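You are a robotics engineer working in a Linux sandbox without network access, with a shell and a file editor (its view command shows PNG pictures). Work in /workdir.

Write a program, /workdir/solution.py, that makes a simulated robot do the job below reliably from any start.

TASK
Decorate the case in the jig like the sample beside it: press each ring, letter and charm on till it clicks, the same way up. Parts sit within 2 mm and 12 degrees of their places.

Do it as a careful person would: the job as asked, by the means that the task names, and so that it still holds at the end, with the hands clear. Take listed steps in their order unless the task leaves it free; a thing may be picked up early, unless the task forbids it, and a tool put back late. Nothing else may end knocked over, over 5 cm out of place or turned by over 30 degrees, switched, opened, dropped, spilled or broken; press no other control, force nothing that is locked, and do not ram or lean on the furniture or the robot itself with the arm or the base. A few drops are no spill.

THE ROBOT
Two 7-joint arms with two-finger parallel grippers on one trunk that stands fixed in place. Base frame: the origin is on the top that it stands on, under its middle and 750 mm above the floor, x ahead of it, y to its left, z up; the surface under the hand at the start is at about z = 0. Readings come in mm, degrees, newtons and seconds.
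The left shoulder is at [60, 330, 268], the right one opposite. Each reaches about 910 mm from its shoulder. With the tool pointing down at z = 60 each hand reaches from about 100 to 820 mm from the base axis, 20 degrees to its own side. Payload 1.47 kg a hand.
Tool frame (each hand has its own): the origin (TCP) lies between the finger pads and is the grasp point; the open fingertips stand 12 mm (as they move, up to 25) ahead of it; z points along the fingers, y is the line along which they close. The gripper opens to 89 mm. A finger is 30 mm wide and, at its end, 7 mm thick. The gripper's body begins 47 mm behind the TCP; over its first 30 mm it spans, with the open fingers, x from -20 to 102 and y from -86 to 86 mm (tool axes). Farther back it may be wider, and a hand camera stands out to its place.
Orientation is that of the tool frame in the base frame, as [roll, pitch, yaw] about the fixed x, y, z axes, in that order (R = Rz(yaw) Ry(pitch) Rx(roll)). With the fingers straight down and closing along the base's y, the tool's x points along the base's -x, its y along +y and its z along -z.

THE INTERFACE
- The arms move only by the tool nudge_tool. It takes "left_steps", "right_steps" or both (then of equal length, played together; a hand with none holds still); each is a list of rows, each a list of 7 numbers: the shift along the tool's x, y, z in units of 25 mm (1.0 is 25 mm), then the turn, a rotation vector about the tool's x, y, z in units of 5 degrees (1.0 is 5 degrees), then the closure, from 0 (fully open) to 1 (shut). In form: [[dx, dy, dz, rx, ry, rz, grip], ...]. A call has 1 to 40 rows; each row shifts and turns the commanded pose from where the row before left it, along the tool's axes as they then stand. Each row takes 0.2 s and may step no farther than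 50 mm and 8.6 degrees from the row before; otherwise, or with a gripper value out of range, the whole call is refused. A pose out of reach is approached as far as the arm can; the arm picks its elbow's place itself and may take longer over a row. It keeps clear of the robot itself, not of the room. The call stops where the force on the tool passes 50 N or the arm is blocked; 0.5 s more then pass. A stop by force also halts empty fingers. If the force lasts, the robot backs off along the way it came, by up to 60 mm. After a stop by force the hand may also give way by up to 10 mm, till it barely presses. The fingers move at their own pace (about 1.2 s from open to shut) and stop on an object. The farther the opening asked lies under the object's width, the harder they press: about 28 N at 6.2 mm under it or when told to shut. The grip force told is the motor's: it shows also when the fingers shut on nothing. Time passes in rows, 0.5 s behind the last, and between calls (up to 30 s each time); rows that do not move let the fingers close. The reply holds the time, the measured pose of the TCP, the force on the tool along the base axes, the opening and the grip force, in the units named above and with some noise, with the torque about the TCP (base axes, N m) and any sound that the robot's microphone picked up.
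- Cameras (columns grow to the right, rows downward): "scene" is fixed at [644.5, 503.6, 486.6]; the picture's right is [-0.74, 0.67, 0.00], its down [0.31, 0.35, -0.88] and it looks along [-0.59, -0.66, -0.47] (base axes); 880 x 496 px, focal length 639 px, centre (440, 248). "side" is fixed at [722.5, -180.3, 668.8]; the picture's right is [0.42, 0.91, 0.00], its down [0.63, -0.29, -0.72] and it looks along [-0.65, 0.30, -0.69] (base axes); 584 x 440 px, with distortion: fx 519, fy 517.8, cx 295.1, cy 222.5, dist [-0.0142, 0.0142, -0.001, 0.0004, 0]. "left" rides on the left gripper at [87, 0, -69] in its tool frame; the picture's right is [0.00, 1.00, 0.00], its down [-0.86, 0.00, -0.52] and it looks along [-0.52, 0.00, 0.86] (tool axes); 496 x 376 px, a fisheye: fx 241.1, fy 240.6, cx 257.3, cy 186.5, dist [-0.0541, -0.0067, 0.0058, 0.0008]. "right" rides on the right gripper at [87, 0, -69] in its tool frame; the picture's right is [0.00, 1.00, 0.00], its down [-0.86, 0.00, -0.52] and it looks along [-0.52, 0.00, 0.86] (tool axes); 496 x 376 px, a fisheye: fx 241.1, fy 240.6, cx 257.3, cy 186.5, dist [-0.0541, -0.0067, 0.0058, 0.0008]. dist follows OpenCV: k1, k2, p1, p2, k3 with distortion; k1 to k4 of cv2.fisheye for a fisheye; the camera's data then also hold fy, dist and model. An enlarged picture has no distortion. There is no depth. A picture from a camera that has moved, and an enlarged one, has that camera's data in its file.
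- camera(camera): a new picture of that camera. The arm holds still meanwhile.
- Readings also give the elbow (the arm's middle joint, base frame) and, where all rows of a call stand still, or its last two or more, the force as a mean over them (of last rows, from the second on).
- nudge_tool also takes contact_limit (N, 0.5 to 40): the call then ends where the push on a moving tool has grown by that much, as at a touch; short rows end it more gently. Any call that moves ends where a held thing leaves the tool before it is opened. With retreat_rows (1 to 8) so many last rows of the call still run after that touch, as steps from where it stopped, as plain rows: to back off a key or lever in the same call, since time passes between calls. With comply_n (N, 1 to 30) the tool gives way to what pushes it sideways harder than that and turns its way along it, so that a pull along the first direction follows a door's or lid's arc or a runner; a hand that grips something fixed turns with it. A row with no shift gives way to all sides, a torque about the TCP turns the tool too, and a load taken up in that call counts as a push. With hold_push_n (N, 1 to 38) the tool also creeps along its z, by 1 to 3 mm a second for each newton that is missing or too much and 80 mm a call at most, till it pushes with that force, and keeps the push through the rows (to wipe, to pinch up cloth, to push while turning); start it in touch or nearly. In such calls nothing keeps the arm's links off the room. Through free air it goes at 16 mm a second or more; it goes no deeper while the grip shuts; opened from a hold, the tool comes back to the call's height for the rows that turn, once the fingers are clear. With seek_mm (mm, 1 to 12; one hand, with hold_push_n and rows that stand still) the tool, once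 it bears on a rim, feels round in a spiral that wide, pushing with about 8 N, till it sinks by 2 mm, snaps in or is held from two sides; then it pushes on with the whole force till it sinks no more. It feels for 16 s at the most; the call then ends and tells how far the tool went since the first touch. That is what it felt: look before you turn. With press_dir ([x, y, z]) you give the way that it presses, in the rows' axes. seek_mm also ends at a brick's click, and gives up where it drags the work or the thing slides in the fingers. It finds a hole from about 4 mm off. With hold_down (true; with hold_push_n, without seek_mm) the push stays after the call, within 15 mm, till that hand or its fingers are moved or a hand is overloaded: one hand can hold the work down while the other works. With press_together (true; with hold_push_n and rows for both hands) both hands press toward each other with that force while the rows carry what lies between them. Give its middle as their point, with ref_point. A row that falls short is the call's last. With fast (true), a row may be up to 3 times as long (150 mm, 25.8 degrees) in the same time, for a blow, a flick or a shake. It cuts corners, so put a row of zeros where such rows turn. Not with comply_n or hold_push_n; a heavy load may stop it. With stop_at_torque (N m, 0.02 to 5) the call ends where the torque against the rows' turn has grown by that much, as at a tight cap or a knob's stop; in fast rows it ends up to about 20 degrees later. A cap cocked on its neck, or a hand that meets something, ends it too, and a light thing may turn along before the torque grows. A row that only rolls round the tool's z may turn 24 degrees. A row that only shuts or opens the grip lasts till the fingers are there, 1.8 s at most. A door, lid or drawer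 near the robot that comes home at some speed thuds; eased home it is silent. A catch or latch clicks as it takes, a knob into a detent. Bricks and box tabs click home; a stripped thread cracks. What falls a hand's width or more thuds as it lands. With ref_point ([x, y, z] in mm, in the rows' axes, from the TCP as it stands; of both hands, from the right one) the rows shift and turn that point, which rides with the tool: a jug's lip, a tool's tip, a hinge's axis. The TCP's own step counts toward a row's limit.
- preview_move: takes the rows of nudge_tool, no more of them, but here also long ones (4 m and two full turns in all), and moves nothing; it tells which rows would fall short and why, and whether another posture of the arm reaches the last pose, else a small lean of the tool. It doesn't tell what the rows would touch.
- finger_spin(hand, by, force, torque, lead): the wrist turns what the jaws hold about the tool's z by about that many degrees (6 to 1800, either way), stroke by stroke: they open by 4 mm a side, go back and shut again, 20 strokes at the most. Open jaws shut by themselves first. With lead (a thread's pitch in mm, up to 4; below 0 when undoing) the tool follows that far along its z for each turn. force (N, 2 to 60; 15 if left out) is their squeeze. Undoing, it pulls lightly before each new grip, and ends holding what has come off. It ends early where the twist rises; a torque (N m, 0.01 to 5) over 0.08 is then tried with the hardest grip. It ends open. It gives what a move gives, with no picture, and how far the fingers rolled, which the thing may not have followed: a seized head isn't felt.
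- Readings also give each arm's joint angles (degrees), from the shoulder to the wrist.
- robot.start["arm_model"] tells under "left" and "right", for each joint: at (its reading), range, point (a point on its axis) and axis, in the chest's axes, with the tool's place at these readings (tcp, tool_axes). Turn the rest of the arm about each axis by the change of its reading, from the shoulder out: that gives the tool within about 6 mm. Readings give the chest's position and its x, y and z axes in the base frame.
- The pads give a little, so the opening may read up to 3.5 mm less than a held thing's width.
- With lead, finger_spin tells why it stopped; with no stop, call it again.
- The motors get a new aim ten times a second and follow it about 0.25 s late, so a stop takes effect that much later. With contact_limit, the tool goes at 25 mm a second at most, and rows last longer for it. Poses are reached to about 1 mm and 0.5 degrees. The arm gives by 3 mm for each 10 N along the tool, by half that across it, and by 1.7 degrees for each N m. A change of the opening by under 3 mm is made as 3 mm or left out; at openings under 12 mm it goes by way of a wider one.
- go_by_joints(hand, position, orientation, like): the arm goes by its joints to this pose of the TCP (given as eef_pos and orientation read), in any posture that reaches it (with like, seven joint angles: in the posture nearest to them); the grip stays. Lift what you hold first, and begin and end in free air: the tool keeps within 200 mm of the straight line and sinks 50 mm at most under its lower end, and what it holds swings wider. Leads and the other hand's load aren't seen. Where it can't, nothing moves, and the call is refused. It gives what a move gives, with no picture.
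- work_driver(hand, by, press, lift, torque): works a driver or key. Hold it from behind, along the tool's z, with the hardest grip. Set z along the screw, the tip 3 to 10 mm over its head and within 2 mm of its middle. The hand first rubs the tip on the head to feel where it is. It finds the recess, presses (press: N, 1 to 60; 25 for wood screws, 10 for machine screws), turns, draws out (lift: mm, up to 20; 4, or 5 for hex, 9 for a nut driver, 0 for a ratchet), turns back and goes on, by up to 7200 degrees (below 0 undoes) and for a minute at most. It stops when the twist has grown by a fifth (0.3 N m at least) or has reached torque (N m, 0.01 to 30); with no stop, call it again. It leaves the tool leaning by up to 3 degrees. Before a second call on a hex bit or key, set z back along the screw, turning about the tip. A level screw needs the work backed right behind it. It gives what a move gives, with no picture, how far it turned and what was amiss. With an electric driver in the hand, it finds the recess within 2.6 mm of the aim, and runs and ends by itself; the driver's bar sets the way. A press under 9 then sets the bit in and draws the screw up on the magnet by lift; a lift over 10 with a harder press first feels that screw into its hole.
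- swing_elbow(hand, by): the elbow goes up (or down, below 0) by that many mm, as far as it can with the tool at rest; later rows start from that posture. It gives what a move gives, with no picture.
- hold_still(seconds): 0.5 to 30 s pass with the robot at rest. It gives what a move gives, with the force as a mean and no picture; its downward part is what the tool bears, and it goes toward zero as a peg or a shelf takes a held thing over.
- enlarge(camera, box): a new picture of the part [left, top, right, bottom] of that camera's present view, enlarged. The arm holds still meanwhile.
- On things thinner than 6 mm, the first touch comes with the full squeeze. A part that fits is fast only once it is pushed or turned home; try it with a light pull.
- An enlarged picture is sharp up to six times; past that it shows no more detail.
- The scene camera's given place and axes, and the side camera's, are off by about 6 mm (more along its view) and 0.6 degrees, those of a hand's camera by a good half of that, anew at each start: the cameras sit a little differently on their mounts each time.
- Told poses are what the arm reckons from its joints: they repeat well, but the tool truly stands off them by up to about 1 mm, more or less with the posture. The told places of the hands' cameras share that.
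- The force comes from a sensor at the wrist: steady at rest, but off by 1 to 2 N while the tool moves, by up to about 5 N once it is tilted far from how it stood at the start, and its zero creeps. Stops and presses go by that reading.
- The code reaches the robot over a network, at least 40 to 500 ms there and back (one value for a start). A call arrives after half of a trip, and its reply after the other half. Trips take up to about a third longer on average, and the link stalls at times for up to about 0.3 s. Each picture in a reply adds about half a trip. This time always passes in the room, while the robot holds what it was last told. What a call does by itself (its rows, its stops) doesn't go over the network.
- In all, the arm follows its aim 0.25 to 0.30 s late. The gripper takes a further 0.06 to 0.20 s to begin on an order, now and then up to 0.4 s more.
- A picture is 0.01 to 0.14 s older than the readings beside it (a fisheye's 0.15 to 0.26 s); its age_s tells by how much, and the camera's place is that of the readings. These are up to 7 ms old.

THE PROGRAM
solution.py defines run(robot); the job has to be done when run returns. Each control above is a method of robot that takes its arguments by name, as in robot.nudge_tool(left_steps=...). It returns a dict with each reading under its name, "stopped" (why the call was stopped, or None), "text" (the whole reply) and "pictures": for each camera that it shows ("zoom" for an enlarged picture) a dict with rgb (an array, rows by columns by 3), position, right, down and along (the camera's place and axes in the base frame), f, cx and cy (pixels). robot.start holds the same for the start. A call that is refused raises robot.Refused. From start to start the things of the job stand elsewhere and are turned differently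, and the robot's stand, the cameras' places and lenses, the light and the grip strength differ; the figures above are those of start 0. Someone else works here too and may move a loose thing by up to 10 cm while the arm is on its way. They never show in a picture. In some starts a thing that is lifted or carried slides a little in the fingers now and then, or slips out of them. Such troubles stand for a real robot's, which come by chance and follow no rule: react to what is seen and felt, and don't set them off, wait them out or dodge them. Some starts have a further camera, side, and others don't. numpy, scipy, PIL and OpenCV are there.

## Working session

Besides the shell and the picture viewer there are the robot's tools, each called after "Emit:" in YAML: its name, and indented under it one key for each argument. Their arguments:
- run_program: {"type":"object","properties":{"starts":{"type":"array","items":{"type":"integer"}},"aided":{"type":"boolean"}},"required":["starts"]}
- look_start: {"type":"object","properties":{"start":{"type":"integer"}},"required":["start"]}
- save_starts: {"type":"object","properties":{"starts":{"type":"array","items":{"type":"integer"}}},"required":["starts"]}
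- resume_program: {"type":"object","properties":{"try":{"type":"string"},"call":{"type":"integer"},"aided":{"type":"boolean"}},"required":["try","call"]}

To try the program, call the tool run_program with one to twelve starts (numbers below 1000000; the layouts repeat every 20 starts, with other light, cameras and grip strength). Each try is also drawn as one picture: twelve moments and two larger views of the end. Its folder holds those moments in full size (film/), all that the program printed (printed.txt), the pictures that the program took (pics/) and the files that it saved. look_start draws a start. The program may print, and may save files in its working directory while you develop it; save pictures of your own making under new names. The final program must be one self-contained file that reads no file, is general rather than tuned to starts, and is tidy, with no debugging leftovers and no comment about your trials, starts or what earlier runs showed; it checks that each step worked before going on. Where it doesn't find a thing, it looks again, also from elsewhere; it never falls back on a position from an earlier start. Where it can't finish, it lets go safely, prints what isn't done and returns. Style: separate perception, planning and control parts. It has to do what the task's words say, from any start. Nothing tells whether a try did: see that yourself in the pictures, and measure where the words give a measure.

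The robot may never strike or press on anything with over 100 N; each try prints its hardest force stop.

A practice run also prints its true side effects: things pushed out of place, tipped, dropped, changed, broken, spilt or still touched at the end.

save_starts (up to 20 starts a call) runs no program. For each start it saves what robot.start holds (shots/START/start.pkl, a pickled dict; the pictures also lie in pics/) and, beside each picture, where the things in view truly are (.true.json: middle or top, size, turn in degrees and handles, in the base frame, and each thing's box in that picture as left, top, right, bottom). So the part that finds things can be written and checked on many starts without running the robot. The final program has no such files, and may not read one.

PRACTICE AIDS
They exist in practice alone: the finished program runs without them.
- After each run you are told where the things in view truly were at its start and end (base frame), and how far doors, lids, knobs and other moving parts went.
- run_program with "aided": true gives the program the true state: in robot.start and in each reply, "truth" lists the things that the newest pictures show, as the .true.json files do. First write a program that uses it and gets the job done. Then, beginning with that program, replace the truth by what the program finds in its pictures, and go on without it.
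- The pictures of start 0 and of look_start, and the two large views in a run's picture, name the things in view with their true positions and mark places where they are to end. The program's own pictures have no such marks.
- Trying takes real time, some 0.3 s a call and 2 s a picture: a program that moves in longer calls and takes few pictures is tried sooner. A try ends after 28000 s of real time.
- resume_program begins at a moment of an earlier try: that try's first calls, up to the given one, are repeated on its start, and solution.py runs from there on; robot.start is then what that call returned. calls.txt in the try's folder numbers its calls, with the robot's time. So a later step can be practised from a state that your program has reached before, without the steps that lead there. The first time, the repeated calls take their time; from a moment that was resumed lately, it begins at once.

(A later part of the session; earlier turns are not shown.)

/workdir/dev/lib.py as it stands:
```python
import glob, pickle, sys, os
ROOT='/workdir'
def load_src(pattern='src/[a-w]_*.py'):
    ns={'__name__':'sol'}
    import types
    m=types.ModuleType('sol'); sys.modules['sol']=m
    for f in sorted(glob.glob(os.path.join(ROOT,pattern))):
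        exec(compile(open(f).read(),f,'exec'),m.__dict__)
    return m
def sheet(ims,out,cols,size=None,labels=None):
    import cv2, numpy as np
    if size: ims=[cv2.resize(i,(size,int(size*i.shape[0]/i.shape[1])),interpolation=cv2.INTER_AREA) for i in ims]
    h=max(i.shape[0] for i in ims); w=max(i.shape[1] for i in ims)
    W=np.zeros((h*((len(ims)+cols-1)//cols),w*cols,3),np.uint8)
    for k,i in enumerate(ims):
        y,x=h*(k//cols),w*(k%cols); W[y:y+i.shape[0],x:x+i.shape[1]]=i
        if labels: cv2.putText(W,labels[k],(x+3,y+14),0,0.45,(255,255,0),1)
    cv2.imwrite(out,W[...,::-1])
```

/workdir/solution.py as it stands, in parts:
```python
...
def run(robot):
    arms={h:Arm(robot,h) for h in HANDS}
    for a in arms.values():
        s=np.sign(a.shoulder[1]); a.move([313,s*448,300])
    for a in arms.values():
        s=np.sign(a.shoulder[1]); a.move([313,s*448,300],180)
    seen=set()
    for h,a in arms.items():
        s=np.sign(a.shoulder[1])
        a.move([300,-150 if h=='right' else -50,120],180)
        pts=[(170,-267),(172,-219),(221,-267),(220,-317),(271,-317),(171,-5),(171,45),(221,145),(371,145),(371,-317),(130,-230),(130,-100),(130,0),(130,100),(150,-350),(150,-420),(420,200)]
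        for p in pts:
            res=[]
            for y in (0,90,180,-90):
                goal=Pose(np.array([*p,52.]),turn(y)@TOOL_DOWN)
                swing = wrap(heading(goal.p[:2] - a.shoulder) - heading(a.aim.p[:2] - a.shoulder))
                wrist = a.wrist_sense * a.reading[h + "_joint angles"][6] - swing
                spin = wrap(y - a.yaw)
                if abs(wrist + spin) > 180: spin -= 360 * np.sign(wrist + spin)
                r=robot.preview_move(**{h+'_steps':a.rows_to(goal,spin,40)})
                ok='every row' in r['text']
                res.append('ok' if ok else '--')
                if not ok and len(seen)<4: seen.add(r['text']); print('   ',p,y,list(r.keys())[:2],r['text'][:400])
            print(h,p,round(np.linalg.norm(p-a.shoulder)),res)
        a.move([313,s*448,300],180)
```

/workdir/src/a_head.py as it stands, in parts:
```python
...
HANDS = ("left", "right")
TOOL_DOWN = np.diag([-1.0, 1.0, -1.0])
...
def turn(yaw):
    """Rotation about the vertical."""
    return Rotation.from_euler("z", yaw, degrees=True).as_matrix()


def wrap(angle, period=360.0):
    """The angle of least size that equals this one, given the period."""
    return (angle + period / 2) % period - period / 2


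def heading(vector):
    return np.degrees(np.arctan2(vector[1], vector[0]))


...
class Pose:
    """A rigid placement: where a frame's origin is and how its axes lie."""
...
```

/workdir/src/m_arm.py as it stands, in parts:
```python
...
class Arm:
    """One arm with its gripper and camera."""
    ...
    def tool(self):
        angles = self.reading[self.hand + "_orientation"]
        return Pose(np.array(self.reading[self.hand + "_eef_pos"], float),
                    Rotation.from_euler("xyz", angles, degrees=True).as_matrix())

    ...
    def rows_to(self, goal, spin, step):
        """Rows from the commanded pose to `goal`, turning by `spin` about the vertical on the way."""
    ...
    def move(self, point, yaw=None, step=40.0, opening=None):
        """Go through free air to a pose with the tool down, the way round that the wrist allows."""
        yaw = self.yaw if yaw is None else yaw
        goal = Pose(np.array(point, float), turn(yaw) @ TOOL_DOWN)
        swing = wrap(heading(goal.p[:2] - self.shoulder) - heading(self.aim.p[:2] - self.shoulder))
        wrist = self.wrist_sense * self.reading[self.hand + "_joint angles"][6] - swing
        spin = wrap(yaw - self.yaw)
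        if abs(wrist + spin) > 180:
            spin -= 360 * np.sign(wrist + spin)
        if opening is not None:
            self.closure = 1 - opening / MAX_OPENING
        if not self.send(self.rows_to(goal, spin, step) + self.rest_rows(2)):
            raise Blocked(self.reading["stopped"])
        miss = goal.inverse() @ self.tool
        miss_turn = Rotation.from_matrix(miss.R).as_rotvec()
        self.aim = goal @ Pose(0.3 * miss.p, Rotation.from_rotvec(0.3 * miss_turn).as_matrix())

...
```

View /workdir/pics/m1.png

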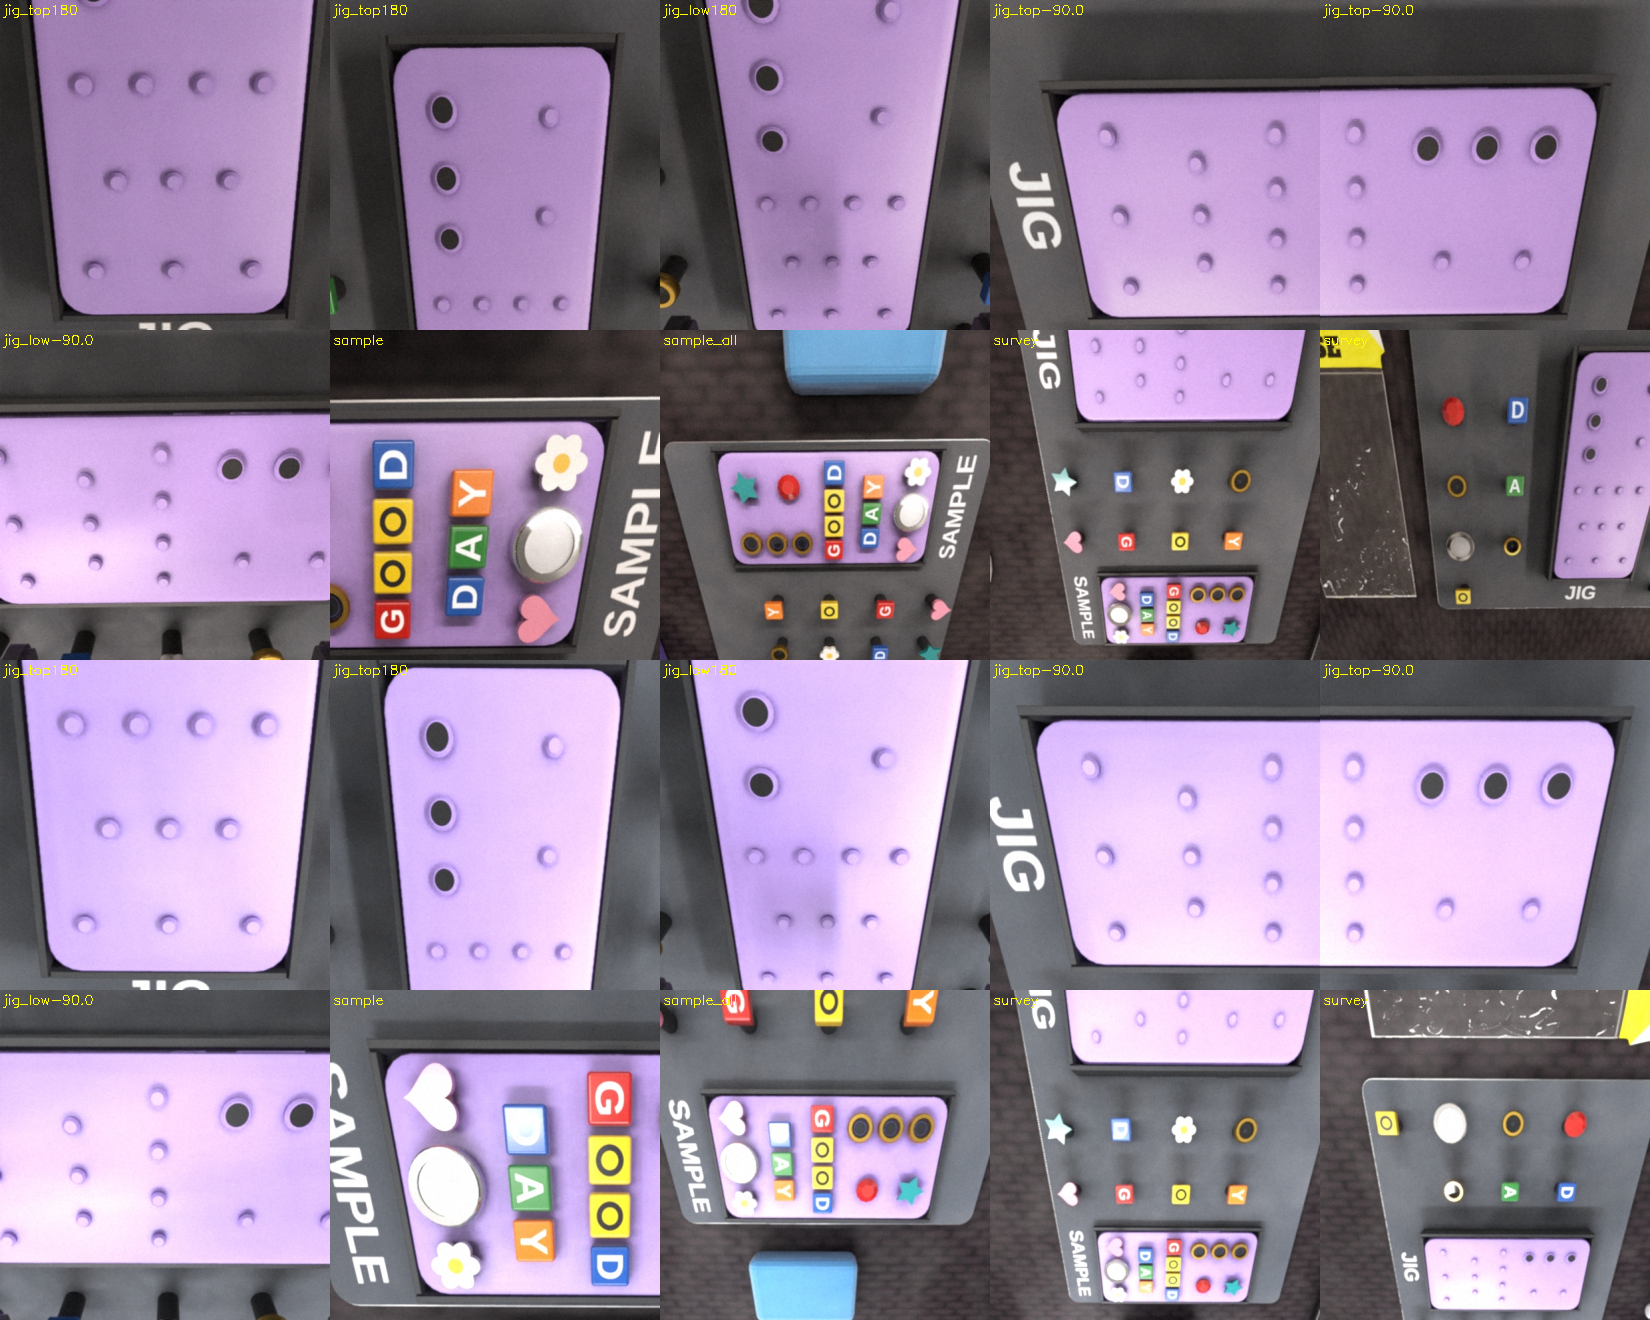

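```bash
cd /workdir; cat > dev/reach.py <<'EOF'
def run(robot):
    arms={h:Arm(robot,h) for h in HANDS}
    for a in arms.values():
        s=np.sign(a.shoulder[1]); a.move([313,s*448,300])
    for a in arms.values():
        s=np.sign(a.shoulder[1]); a.move([313,s*448,300],180)
    for h,a in arms.items():
        s=np.sign(a.shoulder[1])
        a.move([300,-200,120],180,opening=28)
        pts=[(170,-267),(170,-260),(172,-219),(220,-317)]
        for p in pts:
            res=[]
            for y in range(-150,181,30):
                goal=Pose(np.array([*p,52.]),turn(y)@TOOL_DOWN)
                swing = wrap(heading(goal.p[:2] - a.shoulder) - heading(a.aim.p[:2] - a.shoulder))
                wrist = a.wrist_sense * a.reading[h + "_joint angles"][6] - swing
                spin = wrap(y - a.yaw)
                if abs(wrist + spin) > 180: spin -= 360 * np.sign(wrist + spin)
                r=robot.preview_move(**{h+'_steps':a.rows_to(goal,spin,40)})
                ok='every row' in r['text']
                res.append(f'{y}:'+('ok' if ok else '--'))
                if not ok and y in(90,-90) and p[1]!=-260: print('   ',p,y,r['text'][r['text'].find('('):][:300])
            print(h,p,round(np.linalg.norm(p-a.shoulder)),' '.join(res))
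        if h=='left':
            for y in (-90,):
                a.move([300,-200,120],y); a.move([170,-267,85],y); print(a.tool.p,a.reading['text'][-300:]); robot.camera(camera='scene'); a.aim=a.tool
                a.move([300,-200,120],y)
        a.move([313,s*448,300],180)
EOF
cat src/a_head.py src/b_view.py src/m_arm.py dev/reach.py > solution.py
```

```text
(no output)
```

Emit:
run_program:
  starts: [3]
  aided: true

```text
start 3: the program ran to its end; ended at 53 s after 109 calls; force stops 0; side effects: none; picture: runs/010_start3/film.png
truly, at the start (base frame, mm): lens ring middle [271.0, -5.0, 29.0], turned -90.0 degrees; lens ring middle [221.0, -55.0, 29.0], turned -90.0 degrees; lens ring middle [321.0, -219.0, 29.0], turned -90.0 degrees; star charm middle [172.0, -219.0, 30.0], turned -90.0 degrees; gem charm middle [321.0, -5.0, 30.0], turned -90.0 degrees; red letter tile middle [221.0, -267.0, 30.0], turned -90.0 degrees; yellow letter tile middle [171.0, -5.0, 30.0], turned -90.0 degrees; yellow letter tile middle [271.0, -267.0, 30.0], turned -90.0 degrees; blue letter tile middle [321.0, -55.0, 30.0], turned -90.0 degrees; blue letter tile middle [221.0, -219.0, 30.0], turned -90.0 degrees; green letter tile middle [271.0, -55.0, 30.0], turned -90.0 degrees; orange letter tile middle [321.0, -267.0, 30.0], turned -90.0 degrees; heart charm middle [170.0, -267.0, 30.0], turned -90.0 degrees; finger ring holder middle [221.0, -5.0, 30.0], turned -90.0 degrees; flower charm middle [271.0, -219.0, 30.0], turned -90.0 degrees; print key middle [527.0, -28.0, 83.0], slid to -0.0 (shut 0.0, open 2.0)
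truly, at the end (base frame, mm): lens ring middle [271.0, -5.0, 29.0], turned -90.0 degrees; lens ring middle [221.0, -55.0, 29.0], turned -90.0 degrees; lens ring middle [321.0, -219.0, 29.0], turned -90.0 degrees; star charm middle [172.0, -219.0, 30.0], turned -90.0 degrees; gem charm middle [321.0, -5.0, 30.0], turned -90.0 degrees; red letter tile middle [221.0, -267.0, 30.0], turned -90.0 degrees; yellow letter tile middle [171.0, -5.0, 30.0], turned -90.0 degrees; yellow letter tile middle [271.0, -267.0, 30.0], turned -90.0 degrees; blue letter tile middle [321.0, -55.0, 30.0], turned -90.0 degrees; blue letter tile middle [221.0, -219.0, 30.0], turned -90.0 degrees; green letter tile middle [271.0, -55.0, 30.0], turned -90.0 degrees; orange letter tile middle [321.0, -267.0, 30.0], turned -90.0 degrees; heart charm middle [170.0, -267.0, 30.0], turned -90.0 degrees; finger ring holder middle [221.0, -5.0, 30.0], turned -90.0 degrees; flower charm middle [271.0, -219.0, 30.0], turned -90.0 degrees; sealer arm middle [514.0, 350.0, 152.0], turned to -20.0 degrees (shut -20.0, open 0.0)
truly, parts that move: print key slides from 0 (shut) to 2 (open) mm: -0 at the start, -0 to -0 on the way, -0 at the end; sealer arm turns from -20 (shut) to 0 (open) degrees: -20 at the start, -20 to -20 on the way, -20 at the end
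    (170, -267) -90 (row 12: the arm would meet the other arm; short by 10.0 mm and 6.0 degrees; another posture of the arm reaches the last pose)
left (170, -267) 607 -150:ok -120:ok -90:-- -60:-- -30:-- 0:-- 30:-- 60:-- 90:ok 120:-- 150:ok 180:ok
left (170, -260) 600 -150:ok -120:ok -90:-- -60:-- -30:-- 0:-- 30:-- 60:-- 90:ok 120:-- 150:ok 180:ok
left (172, -219) 560 -150:ok -120:ok -90:ok -60:ok -30:ok 0:ok 30:-- 60:-- 90:ok 120:ok 150:ok 180:ok
left (220, -317) 666 -150:ok -120:ok -90:ok -60:ok -30:-- 0:-- 30:-- 60:ok 90:ok 120:ok 150:ok 180:ok
[ 170.8 -267.    86. ] rip_width: 88.7
right_grip_force: 0.0
right_joint angles: [-9.7, -40.7, -11.0, 139.1, -7.3, 81.2, -16.9]
right_elbow: [-91.0, -314.0, 524.1]
left joints allow a turn about the tool's z of: [120.0, 0.0]
chest position: [0.1, -0.1, 267.9]
chest axes: [[1.0, 0.0, 0.0], [0.0, 1.0, 0.0], [0.0, 0.0, 1.0]]
    (170, -267) -90 (row 10: joint 2, 4 at its end (1 is at the shoulder); short by 11.0 mm and 5.0 degrees; another posture of the arm reaches the last pose)
    (170, -267) 90 (row 10: joint 2, 4 at its end (1 is at the shoulder); short by 11.0 mm and 6.0 degrees; another posture of the arm reaches the last pose)
right (170, -267) 127 -150:-- -120:-- -90:-- -60:-- -30:-- 0:-- 30:-- 60:-- 90:-- 120:-- 150:-- 180:--
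right (170, -260) 130 -150:-- -120:-- -90:-- -60:-- -30:-- 0:-- 30:-- 60:-- 90:-- 120:-- 150:-- 180:--
    (172, -219) -90 (row 12: joint 2, 4 at its end (1 is at the shoulder); short by 11.0 mm and 6.0 degrees; another posture of the arm reaches the last pose)
    (172, -219) 90 (row 12: joint 2, 4, 7 at its end (1 is at the shoulder); short by 12.0 mm and 7.0 degrees; another posture of the arm reaches the last pose)
right (172, -219) 158 -150:-- -120:-- -90:-- -60:-- -30:-- 0:-- 30:-- 60:-- 90:-- 120:-- 150:-- 180:--
    (220, -317) -90 (row 12: joint 2, 4 at its end (1 is at the shoulder); short by 8.0 mm and 4.0 degrees; another posture of the arm reaches the last pose)
    (220, -317) 90 (row 12: joint 2, 4 at its end (1 is at the shoulder); short by 8.0 mm and 4.0 degrees; another posture of the arm reaches the last pose)
right (220, -317) 161 -150:-- -120:-- -90:-- -60:-- -30:-- 0:-- 30:-- 60:-- 90:-- 120:-- 150:-- 180:--
```

```bash
cd /workdir; R=$(ls -d runs/*start3 | tail -1); head -c 2500 $R/printed.txt; cp $(ls $R/pics/*scene.png | tail -1) pics/m1.png
```

```text
    (170, -267) -90 (row 12: the arm would meet the other arm; short by 10.0 mm and 6.0 degrees; another posture of the arm reaches the last pose)
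left (170, -267) 607 -150:ok -120:ok -90:-- -60:-- -30:-- 0:-- 30:-- 60:-- 90:ok 120:-- 150:ok 180:ok
left (170, -260) 600 -150:ok -120:ok -90:-- -60:-- -30:-- 0:-- 30:-- 60:-- 90:ok 120:-- 150:ok 180:ok
left (172, -219) 560 -150:ok -120:ok -90:ok -60:ok -30:ok 0:ok 30:-- 60:-- 90:ok 120:ok 150:ok 180:ok
left (220, -317) 666 -150:ok -120:ok -90:ok -60:ok -30:-- 0:-- 30:-- 60:ok 90:ok 120:ok 150:ok 180:ok
[ 170.8 -267.    86. ] rip_width: 88.7
right_grip_force: 0.0
right_joint angles: [-9.7, -40.7, -11.0, 139.1, -7.3, 81.2, -16.9]
right_elbow: [-91.0, -314.0, 524.1]
left joints allow a turn about the tool's z of: [120.0, 0.0]
chest position: [0.1, -0.1, 267.9]
chest axes: [[1.0, 0.0, 0.0], [0.0, 1.0, 0.0], [0.0, 0.0, 1.0]]
    (170, -267) -90 (row 10: joint 2, 4 at its end (1 is at the shoulder); short by 11.0 mm and 5.0 degrees; another posture of the arm reaches the last pose)
    (170, -267) 90 (row 10: joint 2, 4 at its end (1 is at the shoulder); short by 11.0 mm and 6.0 degrees; another posture of the arm reaches the last pose)
right (170, -267) 127 -150:-- -120:-- -90:-- -60:-- -30:-- 0:-- 30:-- 60:-- 90:-- 120:-- 150:-- 180:--
right (170, -260) 130 -150:-- -120:-- -90:-- -60:-- -30:-- 0:-- 30:-- 60:-- 90:-- 120:-- 150:-- 180:--
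    (172, -219) -90 (row 12: joint 2, 4 at its end (1 is at the shoulder); short by 11.0 mm and 6.0 degrees; another posture of the arm reaches the last pose)
    (172, -219) 90 (row 12: joint 2, 4, 7 at its end (1 is at the shoulder); short by 12.0 mm and 7.0 degrees; another posture of the arm reaches the last pose)
right (172, -219) 158 -150:-- -120:-- -90:-- -60:-- -30:-- 0:-- 30:-- 60:-- 90:-- 120:-- 150:-- 180:--
    (220, -317) -90 (row 12: joint 2, 4 at its end (1 is at the shoulder); short by 8.0 mm and 4.0 degrees; another posture of the arm reaches the last pose)
    (220, -317) 90 (row 12: joint 2, 4 at its end (1 is at the shoulder); short by 8.0 mm and 4.0 degrees; another posture of the arm reaches the last pose)
right (220, -317) 161 -150:-- -120:-- -90:-- -60:-- -30:-- 0:-- 30:-- 60:-- 90:-- 120:-- 150:-- 180:--
```

View /workdir/pics/m1.png

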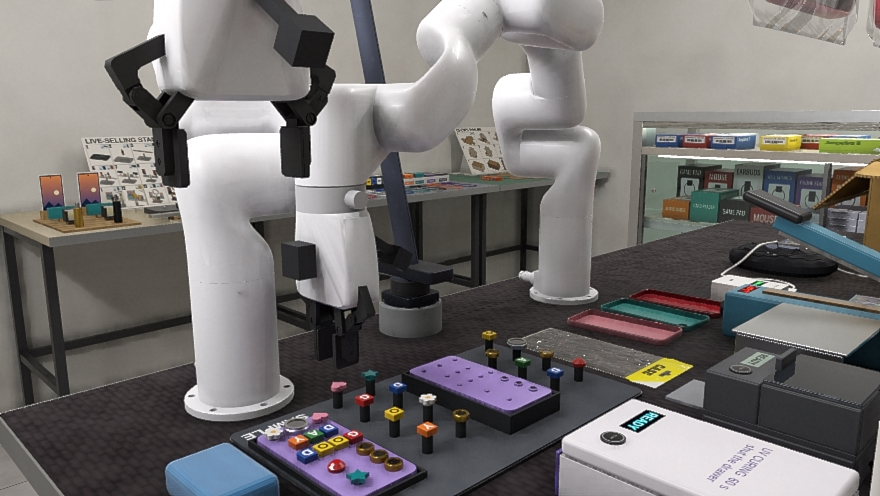

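```bash
cd /workdir; python3 - <<'EOF'
import sys; sys.path.insert(0,'/workdir/dev')
from lib import *
import numpy as np, cv2
S=load_src()
ims=[];L=[]
D=pickle.load(open(f'/workdir/runs/008_start2/views.pkl','rb'))
seen=set()
for v in D['views']:
    if v['tag'].startswith('obl') and v['tag'] not in seen and not any(c in v['tag'] for c in ('blue','yellow','orange','green')):
        seen.add(v['tag']); ims.append(v['pic']['rgb'][68:428,68:428]); L.append(v['tag']+' %.0f'%v['pic']['f'])
for s in (2,14,3):
    D=pickle.load(open(f'/workdir/runs/008_start{s}/views.pkl','rb'))
    v=[v for v in D['views'] if v['tag']=='jig_low-90.0' and v['hand']=='right'][0]
    ims.append(cv2.resize(v['pic']['rgb'][165:345,215:395],(360,360),interpolation=cv2.INTER_CUBIC)); L.append(str(s))
sheet(ims,'/workdir/pics/m1.png',5,None,L)
EOF
```

```text
(no output)
```

View /workdir/pics/m1.png

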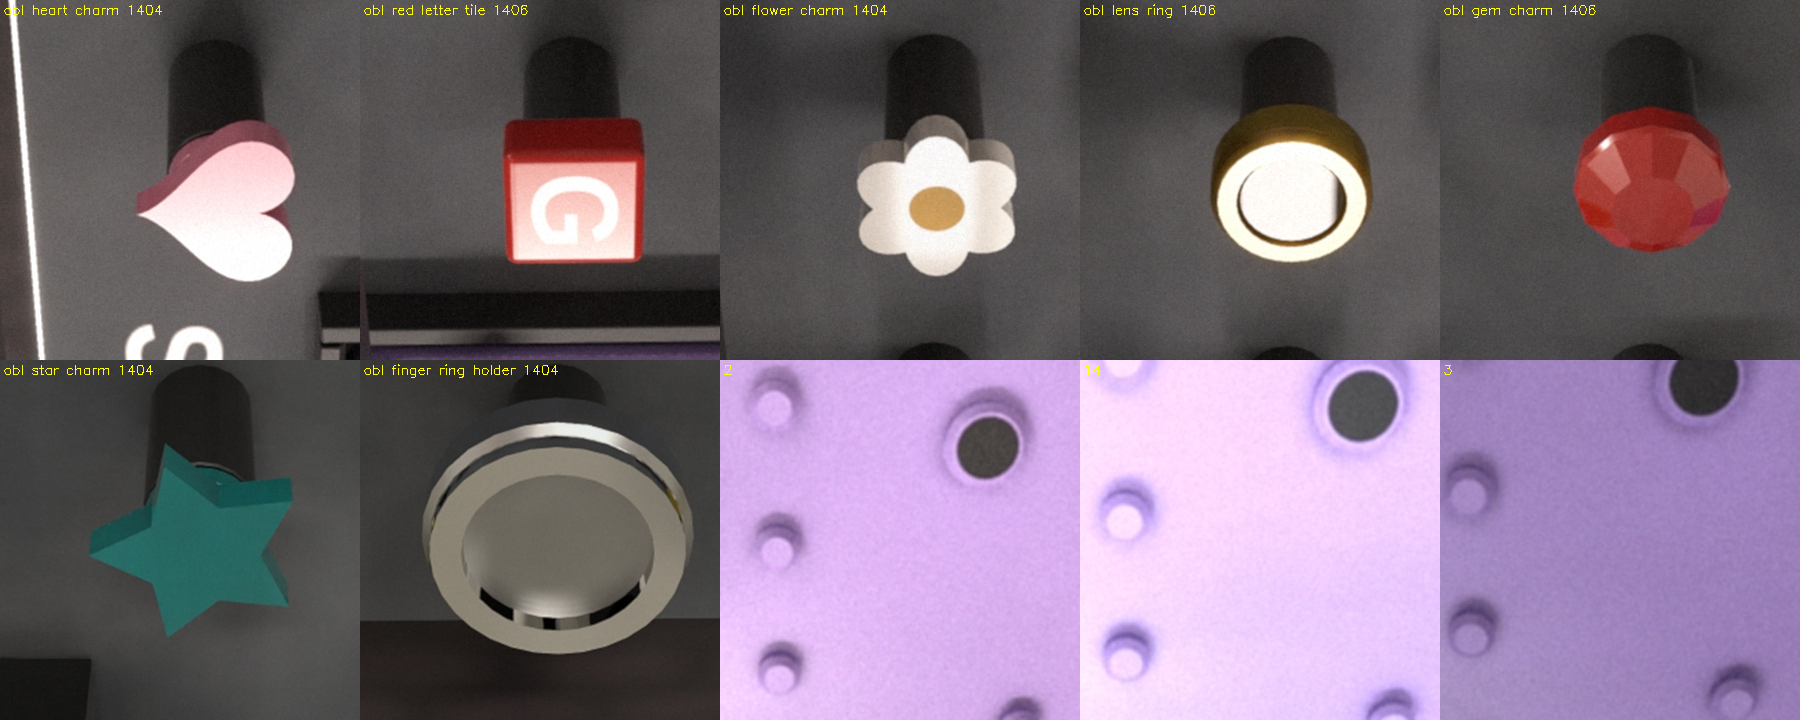

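```bash
cd /workdir && ls -la . src dev runs && cat src/a_head.py src/b_view.py src/m_arm.py
```

```text
.:
total 44
drwxr-xr-x  8 agent agent  4096 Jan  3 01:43 .
drwxr-xr-x 22 root  root   4096 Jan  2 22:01 ..
drwxr-xr-x  2 agent agent  4096 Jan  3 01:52 dev
drwxr-xr-x  2 agent agent  4096 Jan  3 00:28 pics
drwxr-xr-x 13 agent agent  4096 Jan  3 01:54 runs
drwxr-xr-x 22 agent agent  4096 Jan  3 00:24 shots
-rw-r--r--  1 agent agent 10706 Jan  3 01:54 solution.py
drwxr-xr-x  2 agent agent  4096 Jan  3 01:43 src
drwxr-xr-x  3 agent agent  4096 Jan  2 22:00 start0

dev:
total 52
drwxr-xr-x 2 agent agent 4096 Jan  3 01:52 .
drwxr-xr-x 8 agent agent 4096 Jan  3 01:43 ..
-rw-r--r-- 1 agent agent 2464 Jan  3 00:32 base.py
-rw-r--r-- 1 agent agent 2776 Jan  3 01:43 collect.py
-rw-r--r-- 1 agent agent 1350 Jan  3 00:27 e1.py
-rw-r--r-- 1 agent agent 1444 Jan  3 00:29 e2.py
-rw-r--r-- 1 agent agent 1744 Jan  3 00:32 e3.py
-rw-r--r-- 1 agent agent 2275 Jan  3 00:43 e4.py
-rw-r--r-- 1 agent agent 1861 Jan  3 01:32 e5.py
-rw-r--r-- 1 agent agent  714 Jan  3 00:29 geo.py
-rw-r--r-- 1 agent agent  842 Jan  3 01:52 lib.py
-rw-r--r-- 1 agent agent  520 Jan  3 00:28 mont.py
-rw-r--r-- 1 agent agent 1492 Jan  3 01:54 reach.py

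runs:
total 52
drwxr-xr-x 13 agent agent 4096 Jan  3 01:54 .
drwxr-xr-x  8 agent agent 4096 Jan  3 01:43 ..
drwxr-xr-x  3 agent agent 4096 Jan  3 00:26 002_start2
drwxr-xr-x  4 agent agent 4096 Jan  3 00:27 003_start0
drwxr-xr-x  4 agent agent 4096 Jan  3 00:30 004_start0
drwxr-xr-x  4 agent agent 4096 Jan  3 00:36 005_start0
drwxr-xr-x  4 agent agent 4096 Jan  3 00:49 006_start0
drwxr-xr-x  4 agent agent 4096 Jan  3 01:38 007_start0
drwxr-xr-x  4 agent agent 4096 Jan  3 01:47 008_start14
drwxr-xr-x  4 agent agent 4096 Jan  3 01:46 008_start2
drwxr-xr-x  4 agent agent 4096 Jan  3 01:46 008_start3
drwxr-xr-x  4 agent agent 4096 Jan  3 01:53 009_start3
drwxr-xr-x  4 agent agent 4096 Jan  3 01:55 010_start3

src:
total 24
drwxr-xr-x 2 agent agent 4096 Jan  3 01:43 .
drwxr-xr-x 8 agent agent 4096 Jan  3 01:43 ..
-rw-r--r-- 1 agent agent 2176 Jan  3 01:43 a_head.py
-rw-r--r-- 1 agent agent 2386 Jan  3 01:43 b_view.py
-rw-r--r-- 1 agent agent 4652 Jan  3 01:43 m_arm.py
"""Decorate the case in the jig like the sample beside it.

Perception fits edge models of the cases, studs and parts to the hand cameras'
pictures. Planning matches loose parts to the sample and finds an order and grips
that leave room for the fingers. Control picks each part, finds its stud by sight
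and touch, and presses until the click is heard.
"""
from dataclasses import dataclass, field

import cv2
import numpy as np
from scipy.optimize import least_squares, linear_sum_assignment, minimize
from scipy.spatial.transform import Rotation

# Lengths are in mm, angles in degrees and forces in N, in the robot's base frame.

HANDS = ("left", "right")
TOOL_DOWN = np.diag([-1.0, 1.0, -1.0])
MAX_OPENING = 89.0
FINGER_WIDTH, FINGER_THICKNESS = 30.0, 7.0
TIP_REACH = 24.6                # fingertips ahead of the TCP at small openings
CAMERA_AHEAD, CAMERA_ABOVE = 87.0, 69.0
UP = np.array([0.0, 0.0, 1.0])


def turn(yaw):
    """Rotation about the vertical."""
    return Rotation.from_euler("z", yaw, degrees=True).as_matrix()


def wrap(angle, period=360.0):
    """The angle of least size that equals this one, given the period."""
    return (angle + period / 2) % period - period / 2


def heading(vector):
    return np.degrees(np.arctan2(vector[1], vector[0]))


def at_height(point, z):
    return np.array([point[0], point[1], z], float)


@dataclass
class Pose:
    """A rigid placement: where a frame's origin is and how its axes lie."""
    p: np.ndarray
    R: np.ndarray

    @staticmethod
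    def level(p, yaw):
        return Pose(np.array(p, float), turn(yaw))

    @property
    def yaw(self):
        return heading(self.R[:, 0])

    def apply(self, points):
        return np.asarray(points) @ self.R.T + self.p

    def inverse(self):
        return Pose(-self.R.T @ self.p, self.R.T)

    def __matmul__(self, other):
        return Pose(self.apply(other.p), self.R @ other.R)

    def moved(self, step):
        """Shifted by step[:3] and turned about its own origin by the rotation vector step[3:]."""
        spin = Rotation.from_rotvec(np.array(step[3:], float), degrees=True).as_matrix()
        return Pose(self.p + step[:3], spin @ self.R)


# ---------------------------------------------------------------- perception: pictures

class View:
    """A picture with its camera; `mount` corrects the camera's told pose."""

    def __init__(self, picture, mount=None):
        self.rgb = np.ascontiguousarray(picture["rgb"], np.uint8)
        axes = np.column_stack([picture["right"], picture["down"], picture["along"]])
        self.told = Pose(np.array(picture["position"], float), Rotation.from_matrix(axes).as_matrix())
        self.camera = self.told if mount is None else self.told @ mount
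        self.focal = np.array([picture["f"], picture.get("fy", picture["f"])], float)
        self.centre = np.array([picture["cx"], picture["cy"]], float) - 0.5
        self.fisheye = np.array(picture["dist"], float) if picture.get("model") == "fisheye" else None

    def project(self, points):
        local = (np.asarray(points, float) - self.camera.p) @ self.camera.R
        if self.fisheye is None:
            flat = local[..., :2] / np.maximum(local[..., 2:], 1e-3)
        else:
            off_axis = np.linalg.norm(local[..., :2], axis=-1, keepdims=True) + 1e-9
            angle = np.minimum(np.arctan2(off_axis, local[..., 2:]), 1.6)
            bend = 1 + sum(k * angle ** (2 * i + 2) for i, k in enumerate(self.fisheye))
            flat = local[..., :2] / off_axis * angle * bend
        return flat * self.focal + self.centre

    def shows(self, pixels, margin=3):
        height, width = self.rgb.shape[:2]
        return np.all((pixels >= margin) & (pixels < [width - margin, height - margin]), axis=-1)

    def rectified(self, pose, half, scale):
        """The plane z = 0 of `pose` as seen from above, with a mask of what the picture covers.

        Columns run along the pose's x and rows along its y, `scale` pixels to the mm."""
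        xs, ys = (np.arange(-round(h * scale), round(h * scale) + 1) / scale for h in half)
        grid = np.stack([*np.meshgrid(xs, ys), np.zeros((len(ys), len(xs)))], axis=-1)
        pixels = self.project(pose.apply(grid)).astype(np.float32)
        source_scale = self.focal[0] / np.linalg.norm(pose.p - self.camera.p)
        source = self.rgb
        if source_scale > 1.3 * scale:
            source = cv2.GaussianBlur(source, (0, 0), 0.4 * source_scale / scale)
        return cv2.remap(source, pixels[..., 0], pixels[..., 1], cv2.INTER_LINEAR), self.shows(pixels)


# ---------------------------------------------------------------- control: one arm

class Blocked(Exception):
    """A move through free air didn't arrive."""


class Arm:
    """One arm with its gripper and camera."""

    def __init__(self, robot, hand):
        self.robot, self.hand = robot, hand
        self.reading = robot.start
        model = robot.start["arm_model"][hand]
        self.shoulder = np.array(model["point"][0][:2], float)
        self.wrist_sense = np.sign(model["axis"][6][2])
        self.lens = robot.start["pictures"][hand]
        self.lens_in_tool = self.tool.inverse() @ View(self.lens).told
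        self.mount = Pose(np.zeros(3), np.eye(3))
        self.aim = self.tool
        self.closure = 1 - self.opening / MAX_OPENING

    @property
    def tool(self):
        angles = self.reading[self.hand + "_orientation"]
        return Pose(np.array(self.reading[self.hand + "_eef_pos"], float),
                    Rotation.from_euler("xyz", angles, degrees=True).as_matrix())

    @property
    def yaw(self):
        return heading(-self.aim.R[:, 0])

    @property
    def opening(self):
        return self.reading[self.hand + "_grip_width"]

    def wrist_angle(self, point, yaw):
        """About how far the last joint is from the middle of its range at this pose."""
        return wrap(yaw + 180 - heading(point[:2] - self.shoulder))

    def strain(self, point, yaw):
        """How awkward a pose with the tool down is; up to 1 is within easy reach."""
        radius = np.linalg.norm(point[:2] - self.shoulder)
        return max(abs(radius - 400) / 250, abs(self.wrist_angle(point, yaw)) / 160)

    def rows_to(self, goal, spin, step):
        """Rows from the commanded pose to `goal`, turning by `spin` about the vertical on the way."""
        lean = Rotation.from_matrix((turn(spin) @ self.aim.R).T @ goal.R).as_rotvec()
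        turning = abs(spin) + np.degrees(np.linalg.norm(lean))
        count = int(np.ceil(max(np.linalg.norm(goal.p - self.aim.p) / step, turning / 8.0, 1)))
        rows, before = [], self.aim
        for share in np.arange(1, count + 1) / count:
            pose = Pose(self.aim.p + share * (goal.p - self.aim.p),
                        turn(share * spin) @ self.aim.R @ Rotation.from_rotvec(share * lean).as_matrix())
            change = before.inverse() @ pose
            spin_row = Rotation.from_matrix(change.R).as_rotvec(degrees=True)
            rows.append([*(change.p / 25).tolist(), *(spin_row / 5).tolist(), self.closure])
            before = pose
        return rows

    def send(self, rows, **options):
        for first in range(0, len(rows), 40):
            self.reading = self.robot.nudge_tool(**{self.hand + "_steps": rows[first:first + 40]}, **options)
            if self.reading["stopped"]:
                self.aim = self.tool
                return False
        return True

    def rest_rows(self, count):
        return [[0.0] * 6 + [self.closure]] * count

    def move(self, point, yaw=None, step=40.0, opening=None):
        """Go through free air to a pose with the tool down, the way round that the wrist allows."""
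        yaw = self.yaw if yaw is None else yaw
        goal = Pose(np.array(point, float), turn(yaw) @ TOOL_DOWN)
        swing = wrap(heading(goal.p[:2] - self.shoulder) - heading(self.aim.p[:2] - self.shoulder))
        wrist = self.wrist_sense * self.reading[self.hand + "_joint angles"][6] - swing
        spin = wrap(yaw - self.yaw)
        if abs(wrist + spin) > 180:
            spin -= 360 * np.sign(wrist + spin)
        if opening is not None:
            self.closure = 1 - opening / MAX_OPENING
        if not self.send(self.rows_to(goal, spin, step) + self.rest_rows(2)):
            raise Blocked(self.reading["stopped"])
        miss = goal.inverse() @ self.tool
        miss_turn = Rotation.from_matrix(miss.R).as_rotvec()
        self.aim = goal @ Pose(0.3 * miss.p, Rotation.from_rotvec(0.3 * miss_turn).as_matrix())

    def look(self, point, radius):
        """An enlarged picture of everything within `radius` of a point."""
        wide = View(self.lens)
        wide.camera = self.tool @ self.lens_in_tool @ self.mount
        ray = np.asarray(point, float) - wide.camera.p
        half = max(wide.focal[0] * np.arctan(radius / np.linalg.norm(ray)), 41)
        size = np.array(wide.rgb.shape[1::-1])
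        middle = np.clip(wide.project(point), half, size - half)
        box = np.clip(np.concatenate([middle - half, middle + half]), 0, np.tile(size, 2))
        reply = self.robot.enlarge(camera=self.hand, box=[int(round(v)) for v in box])
        return View(reply["pictures"]["zoom"], self.mount)
```

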